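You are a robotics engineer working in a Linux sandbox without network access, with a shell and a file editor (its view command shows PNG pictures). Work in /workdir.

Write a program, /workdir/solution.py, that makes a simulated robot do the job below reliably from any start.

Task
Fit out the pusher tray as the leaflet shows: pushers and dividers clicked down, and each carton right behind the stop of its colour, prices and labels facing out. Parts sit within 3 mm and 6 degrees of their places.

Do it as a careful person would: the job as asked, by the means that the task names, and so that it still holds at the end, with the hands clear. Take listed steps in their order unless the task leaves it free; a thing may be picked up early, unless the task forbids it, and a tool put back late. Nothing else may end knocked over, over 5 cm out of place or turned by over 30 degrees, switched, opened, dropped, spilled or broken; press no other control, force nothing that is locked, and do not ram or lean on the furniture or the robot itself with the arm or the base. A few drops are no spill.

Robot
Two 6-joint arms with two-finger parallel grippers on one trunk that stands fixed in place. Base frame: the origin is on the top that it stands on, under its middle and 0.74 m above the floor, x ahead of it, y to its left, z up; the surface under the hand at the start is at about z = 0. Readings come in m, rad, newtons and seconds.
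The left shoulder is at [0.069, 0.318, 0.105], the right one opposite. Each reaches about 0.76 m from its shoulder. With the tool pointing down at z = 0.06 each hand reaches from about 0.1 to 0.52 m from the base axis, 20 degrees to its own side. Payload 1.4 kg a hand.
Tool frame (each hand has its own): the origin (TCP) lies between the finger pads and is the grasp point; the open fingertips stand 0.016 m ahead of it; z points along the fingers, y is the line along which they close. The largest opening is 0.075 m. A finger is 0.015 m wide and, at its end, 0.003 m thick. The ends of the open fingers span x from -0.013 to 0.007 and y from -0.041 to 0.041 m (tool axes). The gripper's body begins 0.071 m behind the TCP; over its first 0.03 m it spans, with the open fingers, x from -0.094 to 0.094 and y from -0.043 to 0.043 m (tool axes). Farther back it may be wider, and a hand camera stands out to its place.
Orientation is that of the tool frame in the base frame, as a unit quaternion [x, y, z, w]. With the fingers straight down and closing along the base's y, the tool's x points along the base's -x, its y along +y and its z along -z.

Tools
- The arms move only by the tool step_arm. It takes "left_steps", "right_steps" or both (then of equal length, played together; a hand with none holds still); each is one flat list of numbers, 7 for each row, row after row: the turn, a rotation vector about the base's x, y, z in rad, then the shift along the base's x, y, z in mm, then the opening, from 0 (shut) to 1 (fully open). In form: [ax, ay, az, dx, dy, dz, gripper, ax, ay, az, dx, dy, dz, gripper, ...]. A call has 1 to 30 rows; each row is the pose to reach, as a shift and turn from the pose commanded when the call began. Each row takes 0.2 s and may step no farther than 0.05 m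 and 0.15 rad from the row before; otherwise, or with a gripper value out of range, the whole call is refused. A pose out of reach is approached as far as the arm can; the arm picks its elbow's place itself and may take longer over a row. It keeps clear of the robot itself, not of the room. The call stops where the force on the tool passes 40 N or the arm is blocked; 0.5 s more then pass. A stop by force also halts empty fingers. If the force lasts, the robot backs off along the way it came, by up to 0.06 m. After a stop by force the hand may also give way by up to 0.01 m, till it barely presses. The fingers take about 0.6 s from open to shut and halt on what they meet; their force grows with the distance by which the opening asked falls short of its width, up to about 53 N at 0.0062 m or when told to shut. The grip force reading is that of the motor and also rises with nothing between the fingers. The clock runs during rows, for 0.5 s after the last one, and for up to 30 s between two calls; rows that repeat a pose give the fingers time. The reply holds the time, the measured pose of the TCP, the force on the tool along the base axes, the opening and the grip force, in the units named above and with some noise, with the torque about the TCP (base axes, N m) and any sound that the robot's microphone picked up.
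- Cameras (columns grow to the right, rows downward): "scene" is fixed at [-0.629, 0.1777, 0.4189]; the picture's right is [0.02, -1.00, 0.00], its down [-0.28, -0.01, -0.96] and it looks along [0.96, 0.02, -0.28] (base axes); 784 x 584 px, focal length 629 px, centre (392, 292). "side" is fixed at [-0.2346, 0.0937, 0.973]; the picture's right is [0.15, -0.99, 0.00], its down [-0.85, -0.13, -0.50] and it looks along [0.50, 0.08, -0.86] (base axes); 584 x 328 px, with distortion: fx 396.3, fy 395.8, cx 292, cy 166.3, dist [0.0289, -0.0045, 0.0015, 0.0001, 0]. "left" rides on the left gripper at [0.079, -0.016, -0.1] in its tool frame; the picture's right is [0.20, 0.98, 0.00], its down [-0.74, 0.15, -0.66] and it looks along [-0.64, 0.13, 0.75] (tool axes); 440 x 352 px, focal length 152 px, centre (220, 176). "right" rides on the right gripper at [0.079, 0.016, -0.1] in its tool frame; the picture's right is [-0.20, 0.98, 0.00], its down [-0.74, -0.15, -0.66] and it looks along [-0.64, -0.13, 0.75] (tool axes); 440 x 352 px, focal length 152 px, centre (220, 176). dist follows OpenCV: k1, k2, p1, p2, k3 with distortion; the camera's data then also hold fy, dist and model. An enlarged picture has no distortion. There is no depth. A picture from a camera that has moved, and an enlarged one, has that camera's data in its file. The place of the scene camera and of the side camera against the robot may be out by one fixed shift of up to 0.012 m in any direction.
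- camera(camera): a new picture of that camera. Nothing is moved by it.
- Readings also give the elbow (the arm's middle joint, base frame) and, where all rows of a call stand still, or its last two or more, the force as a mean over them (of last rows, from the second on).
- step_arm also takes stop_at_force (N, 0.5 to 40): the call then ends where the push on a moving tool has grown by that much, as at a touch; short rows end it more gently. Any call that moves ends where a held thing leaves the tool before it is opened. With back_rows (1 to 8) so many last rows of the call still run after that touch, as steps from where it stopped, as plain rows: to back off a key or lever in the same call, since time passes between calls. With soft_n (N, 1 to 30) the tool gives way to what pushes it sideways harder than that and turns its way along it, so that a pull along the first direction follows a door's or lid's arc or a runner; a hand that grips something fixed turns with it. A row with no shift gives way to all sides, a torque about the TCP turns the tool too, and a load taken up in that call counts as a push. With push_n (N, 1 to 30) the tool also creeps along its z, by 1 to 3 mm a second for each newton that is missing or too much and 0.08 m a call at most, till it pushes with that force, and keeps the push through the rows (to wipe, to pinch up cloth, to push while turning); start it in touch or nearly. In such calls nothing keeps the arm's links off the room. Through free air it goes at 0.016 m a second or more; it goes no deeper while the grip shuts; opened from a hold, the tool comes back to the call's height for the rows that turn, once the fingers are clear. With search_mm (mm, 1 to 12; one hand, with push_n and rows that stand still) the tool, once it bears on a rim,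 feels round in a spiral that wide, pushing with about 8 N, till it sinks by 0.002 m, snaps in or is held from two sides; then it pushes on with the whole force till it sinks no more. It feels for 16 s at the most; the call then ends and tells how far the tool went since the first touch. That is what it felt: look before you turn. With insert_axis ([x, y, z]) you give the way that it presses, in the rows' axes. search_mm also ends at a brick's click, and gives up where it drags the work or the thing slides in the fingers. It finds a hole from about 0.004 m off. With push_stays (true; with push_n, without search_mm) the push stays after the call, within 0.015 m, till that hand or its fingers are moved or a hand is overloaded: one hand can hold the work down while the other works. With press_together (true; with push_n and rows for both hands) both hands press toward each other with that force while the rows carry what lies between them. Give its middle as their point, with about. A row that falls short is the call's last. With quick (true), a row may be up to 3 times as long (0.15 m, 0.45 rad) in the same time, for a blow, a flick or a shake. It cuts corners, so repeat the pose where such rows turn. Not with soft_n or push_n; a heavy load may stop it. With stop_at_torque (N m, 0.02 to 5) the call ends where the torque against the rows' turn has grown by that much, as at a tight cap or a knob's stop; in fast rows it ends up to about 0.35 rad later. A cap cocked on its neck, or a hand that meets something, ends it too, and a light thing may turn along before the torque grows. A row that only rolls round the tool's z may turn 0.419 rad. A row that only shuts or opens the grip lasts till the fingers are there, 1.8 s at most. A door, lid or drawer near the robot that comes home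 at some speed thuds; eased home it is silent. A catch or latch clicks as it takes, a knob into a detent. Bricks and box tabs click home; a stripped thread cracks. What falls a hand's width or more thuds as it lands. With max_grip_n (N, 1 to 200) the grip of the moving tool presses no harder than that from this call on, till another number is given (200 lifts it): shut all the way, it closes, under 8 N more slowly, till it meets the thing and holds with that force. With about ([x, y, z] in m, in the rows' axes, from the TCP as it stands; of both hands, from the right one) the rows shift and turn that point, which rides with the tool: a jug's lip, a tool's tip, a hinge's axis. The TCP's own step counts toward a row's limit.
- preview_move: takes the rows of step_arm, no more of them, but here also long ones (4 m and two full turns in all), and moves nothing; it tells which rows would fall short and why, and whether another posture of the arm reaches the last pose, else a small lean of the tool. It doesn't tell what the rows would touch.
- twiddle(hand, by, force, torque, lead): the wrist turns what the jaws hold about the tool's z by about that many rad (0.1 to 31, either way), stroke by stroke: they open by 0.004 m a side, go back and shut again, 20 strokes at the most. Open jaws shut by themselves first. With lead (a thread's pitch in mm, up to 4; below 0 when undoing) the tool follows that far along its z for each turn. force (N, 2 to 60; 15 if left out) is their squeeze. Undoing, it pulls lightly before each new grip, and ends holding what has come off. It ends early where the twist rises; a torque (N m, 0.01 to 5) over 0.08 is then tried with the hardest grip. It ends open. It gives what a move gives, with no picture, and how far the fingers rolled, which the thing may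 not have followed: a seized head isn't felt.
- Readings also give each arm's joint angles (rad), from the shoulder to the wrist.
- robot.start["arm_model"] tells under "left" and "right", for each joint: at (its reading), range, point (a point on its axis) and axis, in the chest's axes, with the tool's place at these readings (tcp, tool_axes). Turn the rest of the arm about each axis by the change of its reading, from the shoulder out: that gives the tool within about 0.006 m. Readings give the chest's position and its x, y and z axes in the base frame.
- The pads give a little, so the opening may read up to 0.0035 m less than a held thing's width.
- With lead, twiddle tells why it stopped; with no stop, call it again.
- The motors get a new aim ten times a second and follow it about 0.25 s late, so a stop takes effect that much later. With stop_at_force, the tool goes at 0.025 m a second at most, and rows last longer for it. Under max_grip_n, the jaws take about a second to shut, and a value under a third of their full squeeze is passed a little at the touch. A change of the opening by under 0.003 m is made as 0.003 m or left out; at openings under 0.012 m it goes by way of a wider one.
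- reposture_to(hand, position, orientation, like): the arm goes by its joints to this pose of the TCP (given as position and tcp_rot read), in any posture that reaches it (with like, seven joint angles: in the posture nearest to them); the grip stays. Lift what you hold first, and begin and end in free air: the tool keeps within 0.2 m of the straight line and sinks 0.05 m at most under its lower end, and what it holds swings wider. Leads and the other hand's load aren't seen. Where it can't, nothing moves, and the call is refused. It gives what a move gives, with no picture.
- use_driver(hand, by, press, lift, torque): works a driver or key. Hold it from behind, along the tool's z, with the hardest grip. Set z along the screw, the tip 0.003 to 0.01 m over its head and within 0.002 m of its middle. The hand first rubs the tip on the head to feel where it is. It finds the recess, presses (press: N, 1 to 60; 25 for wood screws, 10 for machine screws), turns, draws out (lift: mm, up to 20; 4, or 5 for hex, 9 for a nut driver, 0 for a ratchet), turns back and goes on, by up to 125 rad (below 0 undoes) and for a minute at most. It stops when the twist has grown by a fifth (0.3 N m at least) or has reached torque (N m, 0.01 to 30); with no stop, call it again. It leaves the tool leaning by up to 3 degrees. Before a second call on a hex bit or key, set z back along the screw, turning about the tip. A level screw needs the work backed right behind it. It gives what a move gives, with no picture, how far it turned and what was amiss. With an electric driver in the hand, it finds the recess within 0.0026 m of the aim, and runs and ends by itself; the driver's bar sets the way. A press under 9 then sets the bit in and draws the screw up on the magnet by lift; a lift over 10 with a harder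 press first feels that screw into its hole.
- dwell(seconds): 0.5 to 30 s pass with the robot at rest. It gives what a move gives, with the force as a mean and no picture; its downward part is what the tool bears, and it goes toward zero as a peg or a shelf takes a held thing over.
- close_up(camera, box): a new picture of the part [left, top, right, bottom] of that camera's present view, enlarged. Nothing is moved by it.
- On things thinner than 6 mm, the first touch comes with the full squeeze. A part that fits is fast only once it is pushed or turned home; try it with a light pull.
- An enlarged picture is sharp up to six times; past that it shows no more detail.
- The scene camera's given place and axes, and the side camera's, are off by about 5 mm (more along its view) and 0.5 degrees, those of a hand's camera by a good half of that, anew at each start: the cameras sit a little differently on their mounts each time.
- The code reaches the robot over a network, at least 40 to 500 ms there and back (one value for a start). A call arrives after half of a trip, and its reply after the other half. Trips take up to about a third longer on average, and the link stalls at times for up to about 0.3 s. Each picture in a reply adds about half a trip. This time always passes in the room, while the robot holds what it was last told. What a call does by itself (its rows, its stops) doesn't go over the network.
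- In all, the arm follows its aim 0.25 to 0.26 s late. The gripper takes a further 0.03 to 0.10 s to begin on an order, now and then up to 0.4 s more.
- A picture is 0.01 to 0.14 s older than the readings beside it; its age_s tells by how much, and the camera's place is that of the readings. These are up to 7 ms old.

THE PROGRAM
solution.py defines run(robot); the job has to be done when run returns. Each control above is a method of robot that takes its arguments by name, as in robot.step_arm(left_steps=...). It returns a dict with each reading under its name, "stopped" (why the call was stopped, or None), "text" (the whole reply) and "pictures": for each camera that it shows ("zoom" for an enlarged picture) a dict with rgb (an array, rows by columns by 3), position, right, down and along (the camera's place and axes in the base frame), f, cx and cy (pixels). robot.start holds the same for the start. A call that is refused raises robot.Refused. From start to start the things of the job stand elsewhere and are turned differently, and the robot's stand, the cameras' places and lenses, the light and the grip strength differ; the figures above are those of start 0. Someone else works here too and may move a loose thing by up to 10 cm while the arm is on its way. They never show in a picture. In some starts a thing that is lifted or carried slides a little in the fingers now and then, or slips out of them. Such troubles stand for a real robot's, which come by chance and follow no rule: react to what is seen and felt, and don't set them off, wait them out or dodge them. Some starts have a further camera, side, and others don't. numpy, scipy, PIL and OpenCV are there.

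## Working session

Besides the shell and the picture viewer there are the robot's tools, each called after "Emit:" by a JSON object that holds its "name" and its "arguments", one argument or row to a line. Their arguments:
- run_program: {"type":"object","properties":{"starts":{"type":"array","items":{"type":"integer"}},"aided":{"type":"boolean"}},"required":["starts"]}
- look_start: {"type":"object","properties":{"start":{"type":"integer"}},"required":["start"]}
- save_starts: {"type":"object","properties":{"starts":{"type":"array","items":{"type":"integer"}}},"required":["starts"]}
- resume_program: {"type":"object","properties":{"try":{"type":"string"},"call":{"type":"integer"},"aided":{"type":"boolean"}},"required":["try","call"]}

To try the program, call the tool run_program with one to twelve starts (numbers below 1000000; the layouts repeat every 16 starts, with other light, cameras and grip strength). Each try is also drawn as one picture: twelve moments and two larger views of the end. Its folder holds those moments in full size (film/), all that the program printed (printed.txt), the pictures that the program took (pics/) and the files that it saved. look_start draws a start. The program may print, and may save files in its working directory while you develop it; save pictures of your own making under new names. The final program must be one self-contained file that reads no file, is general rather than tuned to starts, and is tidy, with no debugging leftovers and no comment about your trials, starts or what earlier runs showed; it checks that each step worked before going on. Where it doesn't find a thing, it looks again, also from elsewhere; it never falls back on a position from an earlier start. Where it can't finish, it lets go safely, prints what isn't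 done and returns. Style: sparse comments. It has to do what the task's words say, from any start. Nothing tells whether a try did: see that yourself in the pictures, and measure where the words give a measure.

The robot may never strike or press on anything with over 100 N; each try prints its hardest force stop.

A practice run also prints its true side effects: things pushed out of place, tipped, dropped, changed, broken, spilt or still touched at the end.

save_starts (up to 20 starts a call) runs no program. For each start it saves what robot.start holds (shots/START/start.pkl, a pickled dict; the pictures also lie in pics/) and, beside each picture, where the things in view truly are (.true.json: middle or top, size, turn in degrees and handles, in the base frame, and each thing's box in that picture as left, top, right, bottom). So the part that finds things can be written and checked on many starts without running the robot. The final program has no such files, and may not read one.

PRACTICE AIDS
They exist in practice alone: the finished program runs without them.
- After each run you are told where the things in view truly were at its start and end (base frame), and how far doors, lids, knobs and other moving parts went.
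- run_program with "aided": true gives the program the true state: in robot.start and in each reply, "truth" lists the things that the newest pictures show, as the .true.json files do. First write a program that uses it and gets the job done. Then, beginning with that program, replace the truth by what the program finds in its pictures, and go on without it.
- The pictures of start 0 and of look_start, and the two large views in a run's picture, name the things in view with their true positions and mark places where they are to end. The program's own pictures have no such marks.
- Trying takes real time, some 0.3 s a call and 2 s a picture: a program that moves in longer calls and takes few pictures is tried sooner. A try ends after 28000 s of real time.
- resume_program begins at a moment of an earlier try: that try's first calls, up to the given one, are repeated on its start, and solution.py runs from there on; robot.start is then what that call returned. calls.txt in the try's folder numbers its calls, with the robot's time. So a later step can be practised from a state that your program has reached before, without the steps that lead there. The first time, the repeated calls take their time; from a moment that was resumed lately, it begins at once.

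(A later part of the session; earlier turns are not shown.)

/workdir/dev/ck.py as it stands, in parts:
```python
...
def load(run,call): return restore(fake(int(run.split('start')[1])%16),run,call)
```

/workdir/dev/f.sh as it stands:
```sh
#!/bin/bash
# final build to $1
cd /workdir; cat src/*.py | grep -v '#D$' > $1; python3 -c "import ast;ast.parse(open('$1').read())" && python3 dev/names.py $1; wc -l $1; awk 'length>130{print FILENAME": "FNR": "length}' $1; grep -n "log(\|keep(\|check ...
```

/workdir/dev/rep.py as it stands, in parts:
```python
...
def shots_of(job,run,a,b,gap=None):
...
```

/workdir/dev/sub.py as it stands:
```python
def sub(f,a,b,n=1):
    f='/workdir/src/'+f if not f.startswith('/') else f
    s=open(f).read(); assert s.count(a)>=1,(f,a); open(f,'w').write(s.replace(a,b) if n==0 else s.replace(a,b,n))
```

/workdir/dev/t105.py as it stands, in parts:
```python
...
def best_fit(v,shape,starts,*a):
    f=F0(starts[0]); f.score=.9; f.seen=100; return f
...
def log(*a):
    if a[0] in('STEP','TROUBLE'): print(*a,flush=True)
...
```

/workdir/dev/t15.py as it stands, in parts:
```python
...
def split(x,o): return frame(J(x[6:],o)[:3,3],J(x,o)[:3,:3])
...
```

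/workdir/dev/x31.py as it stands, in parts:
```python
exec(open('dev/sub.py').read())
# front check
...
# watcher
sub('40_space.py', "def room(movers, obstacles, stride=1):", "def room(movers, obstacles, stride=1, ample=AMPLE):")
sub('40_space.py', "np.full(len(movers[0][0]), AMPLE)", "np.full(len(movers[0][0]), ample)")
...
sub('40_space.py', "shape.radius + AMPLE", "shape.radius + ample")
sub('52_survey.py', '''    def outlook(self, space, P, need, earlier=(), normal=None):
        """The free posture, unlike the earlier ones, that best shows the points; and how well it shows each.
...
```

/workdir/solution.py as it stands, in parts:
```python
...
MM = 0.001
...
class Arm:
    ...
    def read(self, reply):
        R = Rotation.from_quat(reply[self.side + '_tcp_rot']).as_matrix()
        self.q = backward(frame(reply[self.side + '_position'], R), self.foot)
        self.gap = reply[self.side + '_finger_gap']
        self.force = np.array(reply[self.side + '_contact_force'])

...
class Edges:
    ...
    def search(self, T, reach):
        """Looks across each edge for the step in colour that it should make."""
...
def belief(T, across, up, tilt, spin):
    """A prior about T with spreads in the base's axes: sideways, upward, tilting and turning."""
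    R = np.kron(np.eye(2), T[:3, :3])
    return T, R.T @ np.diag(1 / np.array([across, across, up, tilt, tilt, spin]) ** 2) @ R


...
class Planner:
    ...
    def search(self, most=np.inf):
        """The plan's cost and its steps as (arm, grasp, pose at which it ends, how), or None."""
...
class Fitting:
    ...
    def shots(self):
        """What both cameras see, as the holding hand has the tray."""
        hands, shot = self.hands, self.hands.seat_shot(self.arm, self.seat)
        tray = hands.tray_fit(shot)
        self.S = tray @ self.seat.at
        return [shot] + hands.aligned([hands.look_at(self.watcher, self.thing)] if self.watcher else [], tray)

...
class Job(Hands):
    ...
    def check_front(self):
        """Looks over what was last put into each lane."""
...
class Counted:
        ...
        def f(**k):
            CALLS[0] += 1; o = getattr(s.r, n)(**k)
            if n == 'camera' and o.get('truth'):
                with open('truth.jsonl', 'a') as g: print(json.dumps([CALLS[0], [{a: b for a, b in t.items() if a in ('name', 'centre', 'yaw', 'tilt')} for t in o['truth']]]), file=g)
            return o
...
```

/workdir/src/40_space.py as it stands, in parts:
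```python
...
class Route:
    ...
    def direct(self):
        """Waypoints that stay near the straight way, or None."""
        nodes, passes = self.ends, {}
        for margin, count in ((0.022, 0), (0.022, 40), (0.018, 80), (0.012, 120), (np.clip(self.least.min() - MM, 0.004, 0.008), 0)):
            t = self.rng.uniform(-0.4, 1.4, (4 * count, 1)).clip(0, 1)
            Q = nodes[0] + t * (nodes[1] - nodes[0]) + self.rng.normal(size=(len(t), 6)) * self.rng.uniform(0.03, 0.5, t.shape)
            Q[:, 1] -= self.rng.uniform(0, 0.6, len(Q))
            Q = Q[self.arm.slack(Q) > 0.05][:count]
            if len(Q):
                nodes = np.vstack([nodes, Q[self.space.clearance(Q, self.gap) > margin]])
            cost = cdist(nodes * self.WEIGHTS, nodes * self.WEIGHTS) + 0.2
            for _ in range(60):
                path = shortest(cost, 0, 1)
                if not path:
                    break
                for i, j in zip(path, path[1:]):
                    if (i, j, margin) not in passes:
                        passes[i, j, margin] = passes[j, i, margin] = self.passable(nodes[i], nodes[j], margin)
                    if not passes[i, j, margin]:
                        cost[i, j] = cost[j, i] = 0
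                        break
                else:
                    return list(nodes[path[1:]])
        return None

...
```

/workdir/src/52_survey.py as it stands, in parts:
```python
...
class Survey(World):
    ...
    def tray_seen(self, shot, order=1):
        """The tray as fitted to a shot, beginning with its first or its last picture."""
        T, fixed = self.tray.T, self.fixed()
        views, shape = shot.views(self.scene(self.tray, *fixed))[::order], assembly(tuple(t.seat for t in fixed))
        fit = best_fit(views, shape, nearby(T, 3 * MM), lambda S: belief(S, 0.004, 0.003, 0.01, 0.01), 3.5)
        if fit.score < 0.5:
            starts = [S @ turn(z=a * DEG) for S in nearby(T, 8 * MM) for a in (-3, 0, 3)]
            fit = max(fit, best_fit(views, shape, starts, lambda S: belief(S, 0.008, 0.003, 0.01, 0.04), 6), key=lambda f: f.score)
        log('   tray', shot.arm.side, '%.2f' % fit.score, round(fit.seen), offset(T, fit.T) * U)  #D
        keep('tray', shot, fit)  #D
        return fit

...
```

```bash
cd /workdir; cat src/30_fit.py src/35_adjust.py src/47_find.py
```

```text
# ---------------------------------------------------------------- fitting shapes to pictures

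class Picture:
    """One picture, balanced so that the table has its usual colour."""

    def __init__(self, data, table):
        self.f, self.centre, self.table = data['f'], np.array([data['cx'], data['cy']]), table
        self.raw, self.size = data['rgb'], np.array(data['rgb'].shape[1::-1])

    @property
    @lru_cache(maxsize=16)
    def rgb(self):
        return cv2.GaussianBlur(self.raw * np.float32(TABLE / self.table), (0, 0), 0.7)

    @cached_property
    def stuff(self):
        stuff, raw = classify(cv2.GaussianBlur(self.rgb, (0, 0), 0.7)), cv2.blur(self.raw, (3, 3))
        stuff[(stuff <= STUFF['grey']) & (raw[..., 0] > 247) & (raw[..., 2] < 0.93 * raw[..., 1])] = STUFF['table']
        table = np.uint8(stuff == STUFF['table'])
        return stuff * (table == cv2.erode(table, np.ones((5, 5))))

    def pixel(self, X):
        return self.centre + self.f * X[..., :2] / np.maximum(X[..., 2:], 0.005)

    def ray(self, uv):
        return unit(np.concatenate([(uv - self.centre) / self.f, np.ones(uv.shape[:-1] + (1,))], -1))

    def shows(self, X, border=3):
        uv = self.pixel(X)
        return (X[..., 2] > 0.02) & (uv > border).all(-1) & (uv < self.size - border).all(-1)

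    def sample(self, uv):
        q = (np.atleast_3d(uv) if uv.ndim == 3 else uv[:, None]).astype(np.float32) - 0.5
        out = cv2.remap(self.rgb, q[..., 0], q[..., 1], cv2.INTER_LINEAR, borderMode=cv2.BORDER_REPLICATE)
        return out if uv.ndim == 3 else out[:, 0]


STUFF = {name: k for k, name in enumerate(('other', 'table', 'grey', 'dark', 'unchanged', 'wood', 'red', 'green', 'blue'))}


def classify(rgb):
    r, g, b = np.moveaxis(np.log(rgb + 4), -1, 0)
    light, warm, red = g - np.log(TABLE[1]), g - b, r - g
    tan = warm + 1.5 * red + 0.08 * light
    tests = {'blue': r - b < -0.15, 'green': red < -0.15, 'red': red > 0.55, 'wood': (red > 0.2) & (tan > 0.68),
             'dark': (light < -0.65) & (tan < 0.4), 'grey': tan < 0.375, 'table': (tan > 0.405) & (tan < 0.68)}
    return np.select(list(tests.values()), [STUFF[name] for name in tests]).astype(np.uint8)


def table_colour(rgb):
    c = cv2.blur(rgb, (5, 5))[::3, ::3].reshape(-1, 3) + 1.0
    warm, red = np.log(c[:, 1] / c[:, 2]), np.log(c[:, 0] / c[:, 1])
    likely = (warm > 0.12) & (warm < 0.7) & (red > -0.08) & (red < 0.33) & (c[:, 1] > 70) & (c[:, 0] < 250)
    if likely.sum() < 50:
        return np.array(TABLE, float)
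    c, warm = c[likely], warm[likely]
    keep = (c[:, 1] >= np.percentile(c[:, 1], 45))
    keep &= warm >= np.percentile(warm[keep], 40)
    return np.median(c[keep], axis=0)


def cast(scene, eye, rays):
    """Distance to the first thing along each ray, and the colour to be expected there."""
    depth = np.where(rays[:, 2] < -1e-3, -eye[2] / np.minimum(rays[:, 2], -1e-3), 9.0)
    rgb = np.tile(np.array(TABLE, float), (len(rays), 1))
    for T, shape in scene:
        to = place(T, shape.middle) - eye
        along = rays @ to
        idx = np.flatnonzero((to @ to - along ** 2 < shape.radius ** 2) & (along > -shape.radius))
        if not len(idx):
            continue
        normals = shape.planes[..., :3].transpose(1, 2, 0)
        height = (place(inv(T), eye) @ normals + shape.planes[..., 3].T).astype(np.float32)[:, None]
        slope = (rays[idx] @ T[:3, :3]).astype(np.float32) @ normals
        t = -height / np.where(slope == 0, np.float32(1e-9), slope)
        entry = np.where(slope < 0, t, -9)
        near, far = entry.max(0), np.where(slope < 0, 9, t).min(0)
        near[(near > far) | (near < 0)] = 99
        k, i = near.argmin(1), np.arange(len(idx))
        hit = near[i, k] < depth[idx]
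        k, i = k[hit], i[hit]
        upness = shape.planes[k, entry[:, i, k].argmax(0), :3] @ T[2, :3]
        depth[idx[i]] = near[i, k]
        rgb[idx[i]] = shape.rgb[k] * (0.65 + 0.35 * upness[:, None].clip(-0.3, 1))
    return depth, rgb


def outline(shape, eye, step):
    """Points on the edges that face the eye, about step rad apart, and the edges' directions."""
    e = shape.edges
    n = np.round(np.linalg.norm(unit(e[:, :3] - eye) - unit(e[:, 3:6] - eye), axis=1) / step)
    n = n.clip(3 if len(shape.solids) == 1 else 1, 80).astype(int)
    k = np.repeat(np.arange(len(e)), n)
    t = (np.arange(len(k)) - np.repeat(np.cumsum(n) - n, n) + 0.5) / n[k]
    return (k, t) + edge_points(e[k], t, eye)


def edge_points(e, t, eye):
    P = e[:, :3] + t[:, None] * (e[:, 3:6] - e[:, :3])
    view = unit(eye - P)
    a, b = (view * e[:, 6:9]).sum(1), (view * e[:, 9:12]).sum(1)
    crease = (a > 0) & (b > 0)
    wa, wb = np.where(crease, 1, np.abs(b)), np.where(crease, 1, np.abs(a))
    P = P + e[:, 12:] * unit(wa[:, None] * e[:, 6:9] + wb[:, None] * e[:, 9:12])
    return P, unit(e[:, 3:6] - e[:, :3]), (a > 0) | (b > 0), crease


class Edges:
    """The visible edge points of a shape in one picture, and where the picture has them."""

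    def __init__(self, pic, C, T, shape, others, step=7):
        self.pic, self.C = pic, C
        M = inv(C) @ T
        k, t, P, D, facing, crease = outline(shape, inv(M)[:3, 3], step / pic.f)
        keep = facing & pic.shows(place(M, P))
        k, t, P, D, crease = k[keep], t[keep], P[keep], D[keep], crease[keep]
        X, D = place(M, P), D @ M[:3, :3].T
        uv = pic.pixel(X)
        normal = unit(pic.pixel(X + 1e-4 * D) - uv)[:, ::-1] * (1, -1)
        scale = np.abs(((pic.pixel(X + 1e-4 * unit(np.cross(X, D))) - uv) * normal).sum(1)) / 1e-4
        aside = normal * np.maximum(1.2, 1.0 * MM * scale)[:, None]
        rays = pic.ray(np.vstack([uv - aside, uv + aside, uv])) @ C[:3, :3].T
        depth, rgb = cast([(T, shape)] + others, C[:3, 3], rays)
        depth, rgb = depth.reshape(3, -1), np.log(rgb + 10).reshape(3, -1, 3)
        contrast = rgb[1] - rgb[0]
        far = np.linalg.norm(X, axis=1)
        keep = (depth[2] > far - 3 * MM) & (depth.min(0) > far - 20 * MM) & (np.linalg.norm(contrast, axis=1) > 0.1)
        self.k, self.t, self.P, self.normal, self.scale = k[keep], t[keep], P[keep], normal[keep], scale[keep]
        self.contrast, self.trust = contrast[keep], np.where(crease[keep], 0.4, 1.0)

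    def search(self, T, reach):
        """Looks across each edge for the step in colour that it should make."""
        uv = self.pic.pixel(place(inv(self.C) @ T, self.P))
        width = np.maximum(1.0, reach * self.scale)
        half = int(min(2.5 * width.max(), 60)) + 3
        s = np.arange(-half, half + 1.0)
        line = uv[:, None] + s[:, None] * self.normal[:, None]
        along = (self.normal[:, ::-1] * (1, -1))[:, None]
        colour = sum(self.pic.sample(line + o * along) for o in (-2, 0, 2)) / 3 + 10
        change = colour[:, 2:] - colour[:, :-2]
        level = cv2.blur(colour, (7, 1))[:, 1:-1].mean(2)
        light = self.contrast.mean(1)[:, None]
        step = np.where(np.abs(light) > 0.3, change.mean(2) * np.sign(light), np.abs(change.mean(2)))
        hue = self.contrast - light
        vivid = np.linalg.norm(hue, axis=1)[:, None]
        tint = (np.log(colour[:, 2:] / colour[:, :-2]) * unit(hue)[:, None]).sum(2) * (vivid > 0.08)
        step = step + 1.5 * level * tint
        strength, s = step / level * np.where(vivid > 0.5, (5 * tint / vivid.clip(0.5) - 0.5).clip(0, 1), 1), s[1:-1]
        peak = np.zeros(step.shape, bool)
        peak[:, 1:-1] = (step[:, 1:-1] >= step[:, :-2]) & (step[:, 1:-1] > step[:, 2:])
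        merit = peak * strength.clip(0, 0.35) * np.exp(-0.5 * (s / width[:, None]) ** 2)
        i, j = np.arange(len(uv)), merit.argmax(1).clip(1, len(s) - 2)
        a, b, c = step[i, j - 1], step[i, j], step[i, j + 1]
        self.miss = s[j] + (0.5 * (a - c) / np.minimum(a - 2 * b + c, -1e-9)).clip(-0.5, 0.5)
        self.found = uv + self.miss[:, None] * self.normal
        self.clear = ((strength[i, j] - 0.04) / 0.12).clip(0, 1) * peak[i, j]

    def equations(self, T, reach):
        M = inv(self.C) @ T
        X, n = place(M, self.P), self.normal
        r = ((self.found - self.pic.pixel(X)) * n).sum(1)
        G = np.c_[n, -(n * X[:, :2]).sum(1) / X[:, 2]] * (self.pic.f / X[:, 2:]) @ M[:3, :3]
        J = np.c_[G, np.cross(self.P, G)]
        sd = np.maximum(np.hypot(0.4, 0.15 * MM * self.scale), 0.4 * reach * self.scale)
        w = self.trust * self.clear / sd ** 2 / (1 + (r / sd) ** 2)
        return (J * w[:, None]).T @ J, J.T @ (w * r)

    def agreement(self):
        tolerance = np.hypot(0.8, 0.35 * MM * self.scale)
        return (self.trust * self.clear * np.exp(-0.5 * (self.miss / tolerance) ** 2)).sum(), self.trust.sum()


class Fit:
    """A shape's pose fitted to views [(picture, camera pose, other things in the way)]."""

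    def __init__(self, views, shape, T, prior, reaches, step=7):
        mean, info = prior
        self.info, self.edges = np.zeros((6, 6)), []
        built = None
        for reach in np.array(reaches) * MM:
            if built is None or np.abs(place(T, shape.corners) - place(built, shape.corners)).max() > 1.5 * MM:
                built = T
                self.edges = [e for e in (Edges(pic, C, T, shape, others, step) for pic, C, others in views) if len(e.P)]
            if not self.edges:
                break
            for e in self.edges:
                e.search(T, reach)
            for _ in range(2):
                self.info, g = map(sum, zip(*(e.equations(T, reach) for e in self.edges)))
                T = T @ nudge(np.linalg.solve(0.2 * self.info + info, 0.2 * g + info @ offset(T, mean)))
        for e in self.edges:
            e.search(T, 0.7 * MM)
        self.T = T
        self.hits, self.seen = np.sum([(0, 0)] + [e.agreement() for e in self.edges], axis=0)
        self.score = self.hits / (self.seen + 5)


def belief(T, across, up, tilt, spin):
    """A prior about T with spreads in the base's axes: sideways, upward, tilting and turning."""
    R = np.kron(np.eye(2), T[:3, :3])
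    return T, R.T @ np.diag(1 / np.array([across, across, up, tilt, tilt, spin]) ** 2) @ R


# ---------------------------------------------------------------- calibrating the arms from what they see

TRIM_SPREAD = np.r_[[0.7 * DEG] * 3, [2.5 * DEG] * 3, [1 * DEG] * 4, [2 * MM] * 3, [0.3 * DEG] * 3, [15 * MM] * 3]
CAMERA_NOISE = np.diag(np.r_[[0.8 * MM] * 3, [0.17 * DEG] * 3] ** 2)
SHAPE_NOISE = np.diag(np.r_[[0.4 * MM] * 3, [0.2 * DEG] * 3] ** 2)


def twist(D):
    return np.concatenate([D[..., :3, 3], (D[..., [2, 0, 1], [1, 2, 0]] - D[..., [1, 2, 0], [2, 0, 1]]) / 2], -1)


def adjoint(T):
    A = np.kron(np.eye(2), T[:3, :3])
    A[:3, 3:] = np.cross(T[:3, 3], T[:3, :3].T).T
    return A


def effect(pose_of, trim):
    """How each entry of the trim moves a pose, in that pose's axes."""
    back = inv(pose_of(trim))
    return np.array([twist(back @ pose_of(trim + d)) for d in 1e-5 * np.eye(len(trim))]).T / 1e-5


def trim_prior(arm):
    """The readings' angles may be far off, but their position is nearly right in front of the arm."""
    J = effect(lambda trim: arm.chain(np.array([0, 0.2, 1.6, 1.3, PI / 2, 0]), trim)[3], 0 * arm.trim)[:3]
    return np.diag(TRIM_SPREAD ** -2) + J.T @ J / (5 * MM) ** 2


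class Spot:
    """Where a thing rests, until it is next moved."""

    def __init__(self, T):
        self.T = T


class Sighting:
    """A resting thing's pose as fitted to one shot."""

    def __init__(self, shot, spot, fit):
        self.arm, self.q, self.effect, self.spot = shot.arm, shot.q, shot.effect, spot
        self.M = inv(shot.C) @ fit.T
        self.A = adjoint(inv(self.M))
        self.weight = np.linalg.inv(np.linalg.inv(0.2 * fit.info + np.eye(6)) + SHAPE_NOISE
                                    + self.A @ CAMERA_NOISE @ self.A.T)


def adjust(arms, sightings, rounds=2):
    """Solves for the arms' trims and the places of the things together."""
    spots = list(dict.fromkeys(s.spot for s in sightings))
    sizes = [len(arm.trim) for arm in arms] + [3] * len(spots)
    column = dict(zip(arms + spots, np.split(np.arange(sum(sizes)), np.cumsum(sizes)[:-1])))
    prior = block_diag(*map(trim_prior, arms), np.eye(3 * len(spots)))
    for _ in range(rounds):
        H, g = prior.copy(), prior @ np.concatenate([arm.trim for arm in arms] + [np.zeros(3 * len(spots))])
        for s in sightings:
            T = s.spot.T
            r = twist(inv(T) @ s.arm.camera(s.q) @ s.M)
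            J = np.c_[s.A @ s.effect, -block_diag(T[:2, :3].T, T[2:3, :3].T)]
            W = s.weight / (1 + r @ s.weight @ r / 12)
            i = np.r_[column[s.arm], column[s.spot]]
            H[np.ix_(i, i)] += J.T @ W @ J
            g[i] += J.T @ W @ r
        d = -np.linalg.solve(H, g)
        for arm in arms:
            arm.trim = arm.trim + d[column[arm]]
        for spot in spots:
            x, y, a = d[column[spot]]
            spot.T = frame(spot.T[:3, 3] + (x, y, 0), rotm((0, 0, a)) @ spot.T[:3, :3])


class Evidence:
    """What the shots say fills each cell over the table, leaving out what known things explain."""

    CELL = np.array([0.005, 0.005, 0.008])

    def __init__(self, shots, known, area):
        low, high = area.min(0)[:2] - 0.14, area.max(0)[:2] + 0.14
        self.origin = np.r_[low, 0.004]
        self.size = np.r_[np.ceil((high - low) / self.CELL[:2]), 13].astype(int)
        self.P = P = np.float32(self.origin) + np.indices(self.size, np.float32).reshape(3, -1).T * np.float32(self.CELL)
        self.inside = (cKDTree(area[:, :2]).query(P[::13, :2])[0] < 0.075).reshape(self.size[:2])
        self.votes = np.zeros((len(STUFF), len(P)), np.float32)
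        for shot in shots:
            C, scene = shot.C, known + shot.robot()
            X = place(np.float32(inv(C)), P)
            far = np.linalg.norm(X, axis=1)
            left = (far < 0.65) & (C[2, 3] - P[:, 2] > 0.33 * far)
            for pic in shot.pictures[::-1]:
                i = np.flatnonzero(left)
                i = i[pic.shows(X[i], 1)]
                left[i] = False
                grid = np.stack(np.meshgrid(*(np.arange(2, n, 4) for n in pic.size)), -1)
                depth, rgb = cast(scene, C[:3, 3], pic.ray(grid.reshape(-1, 2)) @ C[:3, :3].T)
                depth = cv2.erode(depth.reshape(grid.shape[:2]), np.ones((3, 3)))
                expected = cv2.dilate(classify(rgb).reshape(depth.shape), np.ones((3, 3)))
                u, v = pic.pixel(X[i]).astype(int).T
                stuff, cell = pic.stuff[v, u], (v // 4, u // 4)
                stuff[(stuff == STUFF['dark']) & (stuff == expected[cell])] = STUFF['unchanged']
                new = (far[i] < depth[cell] + 0.005) & ((stuff == STUFF['table']) | (stuff != expected[cell]))
                self.votes[stuff[new], i[new]] += np.minimum(1, pic.f / far[i[new]] / 900)
        for T, shape in known:
            self.explain(T, shape)

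    def explain(self, T, shape):
        corners, votes = place(T, shape.corners), self.votes[:STUFF['red']] if shape in (TRAY, HOLDER) else self.votes
        near = np.flatnonzero(((self.P > corners.min(0) - 0.02) & (self.P < corners.max(0) + 0.02)).all(1))
        for i in np.array_split(near, len(near) // 5000 + 1):
            votes[:, i[shape.distance(place(inv(T), self.P[i])) < min(0.002 + 0.04 * shape.radius, 0.015)]] = 0

    def field(self, kind):
        """How much each cell is like the kind, apart from patches that are too broad for it."""
        against = self.votes[STUFF['table']] + self.votes[STUFF['unchanged']] * (0.1 if STUFF['dark'] in kind.stuff else 1)
        E = (self.votes[kind.stuff].sum(0) - 1.5 * against) / (self.votes.sum(0) + 0.3)
        E, n = E.reshape(self.size), int(2 * np.median(kind.shape.half) / self.CELL[0]) + 7
        return E - 0.7 * cv2.morphologyEx(E, cv2.MORPH_OPEN, cv2.getStructuringElement(cv2.MORPH_ELLIPSE, (n, n))).clip(0)

    def support(self, E, kind, poses):
        """How well the shape in these poses matches a field."""
        on, off = (E[(*np.moveaxis(np.round((carried(poses, P[:150]) - self.origin) / self.CELL).astype(int)
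                                   .clip(0, self.size - 1), -1, 0),)] for P in kind.probes)
        return on.mean(-1) - np.maximum(1.1 * off, 0.15 * off).mean(-1) + 40 * lowest([(poses, kind.shape)]).clip(None, 0)

    def askew(self, kind, count):
        """The best poses at any height and slant, as of a thing that has fallen on others."""
        E, rng, found = self.field(kind), np.random.default_rng(count), []
        for T in [T for level in (0, 2, 4, 7) for T in self.guesses(kind, 5, level=level)]:
            middle, mean, spread = place(T, kind.shape.middle), np.zeros(6), np.r_[[0.01] * 3, 0.3, 0.3, 0.15]
            for _ in range(8):
                D = rng.normal(mean, spread, (300, 6))
                X = np.tile(T, (len(D), 1, 1))
                X[:, :3] = Rotation.from_rotvec(D[:, 3:]).as_matrix() @ shifted(T, -middle)[:3]
                X = shifted(X, middle + D[:, :3])
                score = self.support(E, kind, X)
                best = D[np.argsort(-score)[:30]]
                mean, spread = best.mean(0), 1.15 * best.std(0)
            found.append((score.max(), X[score.argmax()]))
        return [T for _, T in sorted(found, key=lambda f: -f[0])[:count]]

    def guesses(self, kind, count, yaws=np.arange(0, 360, 5) * DEG, level=0):
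        """The poses of rest, so many cells over the table, in which the kind's shape matches the cells best."""
        pad = int(kind.shape.radius / self.CELL[0]) + 6
        E = np.pad(self.field(kind)[..., level:], ((pad, pad), (pad, pad), (0, level)))
        strides, found = np.array(E.strides) // E.itemsize, []
        for R, on, off in kind.templates:
            layer = int(on[np.linalg.norm(on[:, :2], axis=1).argmin(), 2] / self.CELL[2])
            cells = np.argwhere(cv2.dilate(E[..., layer].copy(), np.ones((3, 3))) * np.pad(self.inside, pad) > 0.2)
            for yaw in yaws if len(cells) else []:
                a, b = (np.take(E, (cells @ strides[:2])[:, None] + (np.round(
                    (place(turn(z=yaw), P) - (0, 0, 0.004)) / self.CELL).astype(int) @ strides)) for P in (on, off))
                score = a.mean(1) - np.maximum(1.1 * b, 0.15 * b).mean(1)
                for k in np.argsort(-score)[:150]:
                    if score[k] > 0:
                        found.append((score[k], *self.origin[:2] + (cells[k] - pad) * self.CELL[:2], yaw, R))
        guesses, places = [], []
        for score, x, y, yaw, R in sorted(found, key=lambda f: -f[0])[:5000]:
            T = flat(x, y, yaw, level * self.CELL[2]) @ R
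            near = [S for S, at in zip(guesses, places) if np.hypot(x - at[0], y - at[1]) < 0.07]
            if len(near) < 4 and all(kind.distance(T, S) > 0.014 + 0.05 * kind.shape.radius for S in near):
                guesses.append(T)
                places.append((x, y))
                if len(guesses) == count:
                    break
        return guesses


class Match:
    """A guess of where a thing rests, fitted to the shots that show it best. One that is askew may rise and tilt."""

    def __init__(self, kind, T, shots, others, reach=8, most=4):
        shape = kind.shape
        P = place(T, shape.points[::len(shape.points) // 50 + 1])
        worth = [np.minimum(shot.detail(P, others)[2], 1200).mean() for shot in shots]
        shots = [shots[i] for i in np.argsort(worth)[::-1][:most] if worth[i] > max(60, 0.4 * max(worth))]
        views = [[v for v in shot.views(others) if v[0].shows(place(inv(v[1]), P)).any()] for shot in shots]
        level, across = kind.at_rest(T), 1.5 * reach * MM
        up, tilt = (1.2 * MM, 0.4 * DEG) if level else (across, 0.02 * reach)
        prior = belief(T, across, up, tilt, across / shape.radius)
        T = Fit([v for some in views for v in some], shape, T, prior, np.geomspace(reach, 2, 5), 11).T
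        prior = belief(T, 2.5 * MM, 2 * MM, 0.5 * DEG, 1 * DEG)
        self.fits = {shot: Fit(some, shape, T, prior, (3, 2, 1.3, 0.8)) for shot, some in zip(shots, views)}
        self.kind, self.T = kind, kind.settled(T) if level or kind.at_rest(T, 4 * MM) else T
        self.seen = sum(fit.seen for fit in self.fits.values())
        self.score = sum(fit.hits for fit in self.fits.values()) / max(self.seen + 10, 90)
        if self.T is T:
            self.score -= 0.03 + 20 * max(0, -lowest([(T, shape)]))


def facing(kind, T, shots, others):
    """The flip of a pose that fits the print on the thing best, and by how much."""
    P, normals, printed, (low, high) = kind.marks
    merit = np.array([-6.0 * ((T @ F)[2, 2] < -0.5) for F in kind.flips])
    for shot in shots:
        if np.linalg.norm(shot.C[:3, 3] - T[:3, 3]) < 0.45 and shot.wide.shows(place(inv(shot.C), T[:3, 3])):
            for k, F in enumerate(kind.flips):
                X = place(T @ F, P)
                slant = (unit(shot.C[:3, 3] - X) * (normals @ (T @ F)[:3, :3].T)).sum(1)
                best, uv, fine = shot.detail(X, others)
                weight = (fine * slant / 300 - 0.4).clip(0, 1)
                i = np.flatnonzero(weight)
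                rgb = np.array([shot.pictures[n].rgb[v, u] for n, (u, v) in zip(best[i], uv[i].astype(int))]).reshape(-1, 3)
                r, g, b = np.log(rgb + 4).T
                inked = (0 < r - g) & (r - g < 0.26) & (low < g - b) & (g - b < high)
                merit[k] -= 0.2 * weight[i] @ np.abs(np.where(inked, 1, 0.5 * (classify(rgb) != kind.stuff[0])) - printed[i])
    order = np.argsort(-merit)
    return kind.flips[order[0]], merit[order[0]] - merit[order[1]]
```

```bash
cd /workdir; python3 - <<'E'
exec(open('dev/sub.py').read())
sub('40_space.py','''        nodes, passes = self.ends, {}
        for margin, count in ((0.022, 0), (0.022, 40), (0.018, 80), (0.012, 120), (np.clip(self.least.min() - MM, 0.004, 0.008), 0)):
''','''        nodes, passes, tightest = self.ends, {}, np.clip(self.least.min() - MM, 0.004, 0.008)
        for margin, count in ((0.022, 0), (0.022, 40), (0.018, 80), (0.012, 120), (tightest, 0)):
''')
sub('52_survey.py','''            fit = max(fit, best_fit(views, shape, starts, lambda S: belief(S, 0.008, 0.003, 0.01, 0.04), 6), key=lambda f: f.score)
''','''            wider = best_fit(views, shape, starts, lambda S: belief(S, 0.008, 0.003, 0.01, 0.04), 6)
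            fit = wider if wider.score > fit.score else fit
''')
E
cat > dev/t106.py <<'E'
# check_front dry run on recorded shots
exec(open('/workdir/dev/rep.py').read())
def keep(*a): pass
run='033_start116'; L=open(f'/workdir/runs/{run}/log.txt').read().split('\n')
import re
c=[int(re.search(r' c(\d+)',l)[1]) for l in L if 'seated?' in l][-1]; ck=max(int(f[:-4]) for f in os.listdir(f'/workdir/runs/{run}/ck') if int(f[:-4])<c)
job=load(run,ck); shots=shots_of(job,run,ck,c); print(ck,c,len(shots))
job.inspect=lambda P,n,e=():shots[:n]
try: job.check_front()
except Trouble as e: print(e)
E
python3 dev/t106.py | cut -c1-150; python3 dev/t105.py 033_start138 791 1 2>&1 | cut -c1-150 | head; dev/f.sh solution.py; rm -rf src_034; cp -r src src_034; cp solution.py final_034.py
```

```text
1001 1009 2
   tray left 0.67 578 [ 1.2  1.6 -0.8  0.2 -0.2 -0.2]
   tray left 0.55 316 [-2.5  0.6 -0.3  0.2 -0.   0.5]
   seated? red carton 0.63 0.63 82 [-0.  -0.8 -0.5  0.1 -0.1 -0.3]
   faces out? red carton True 6.9
   seated? green carton 0.53 0.53 108 [-0.2  0.3  0.1  0.1  0.8 -0.7]
   faces out? green carton True 8.2
   seated? blue carton 0.49 0.49 154 [ 1.2 -0.2  0.3  0.2 -0.5  1.3]
   faces out? blue carton True 9.6
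STEP red carton [-111.3  -10.1    0. ] 6.9 r[7,0,81 w30 t60]table r[-0,0,56 w30 t0]table l[-0,0,85 w30 t0] 0
   roundabout 4 floor 0.106 0.8s
STEP red carton held 6.5 r[7,0,81 w30 t60]table r[-0,0,56 w30 t0]table l[-0,0,85 w30 t0] 0
   roundabout 5 floor 0.062 1.0s
STEP red carton [230.7 -94.7  -0. ] 3.1 r[-0,0,56 w30 t0]table l[-0,0,85 w30 t0] 0
STEP red carton held 3.0 r[-0,0,56 w30 t0]table l[-0,0,56 w30 t0] 0
STEP red carton [121.9 -74.   -0. ] 0.1 l[-0,0,85 w30 t0] 0
STEP red carton held 0.0 l[-0,0,85 w30 t0] 0
Traceback (most recent call last):
  File "/workdir/dev/t105.py", line 34, in <module>
undefined {} attrs {'PROBES', 'SWING', 'rng', 'RUBS', 'RIM', 'CELL', 'WEIGHTS'}
unused []
2589 solution.py
547:    r, g, b = np.moveaxis(np.log(rgb + 4), -1, 0)
548:    light, warm, red = g - np.log(TABLE[1]), g - b, r - g
557:    warm, red = np.log(c[:, 1] / c[:, 2]), np.log(c[:, 0] / c[:, 1])
629:        depth, rgb = depth.reshape(3, -1), np.log(rgb + 10).reshape(3, -1, 3)
651:        tint = (np.log(colour[:, 2:] / colour[:, :-2]) * unit(hue)[:, None]).sum(2) * (vivid > 0.08)
1274:                r, g, b = np.log(rgb + 4).T
```

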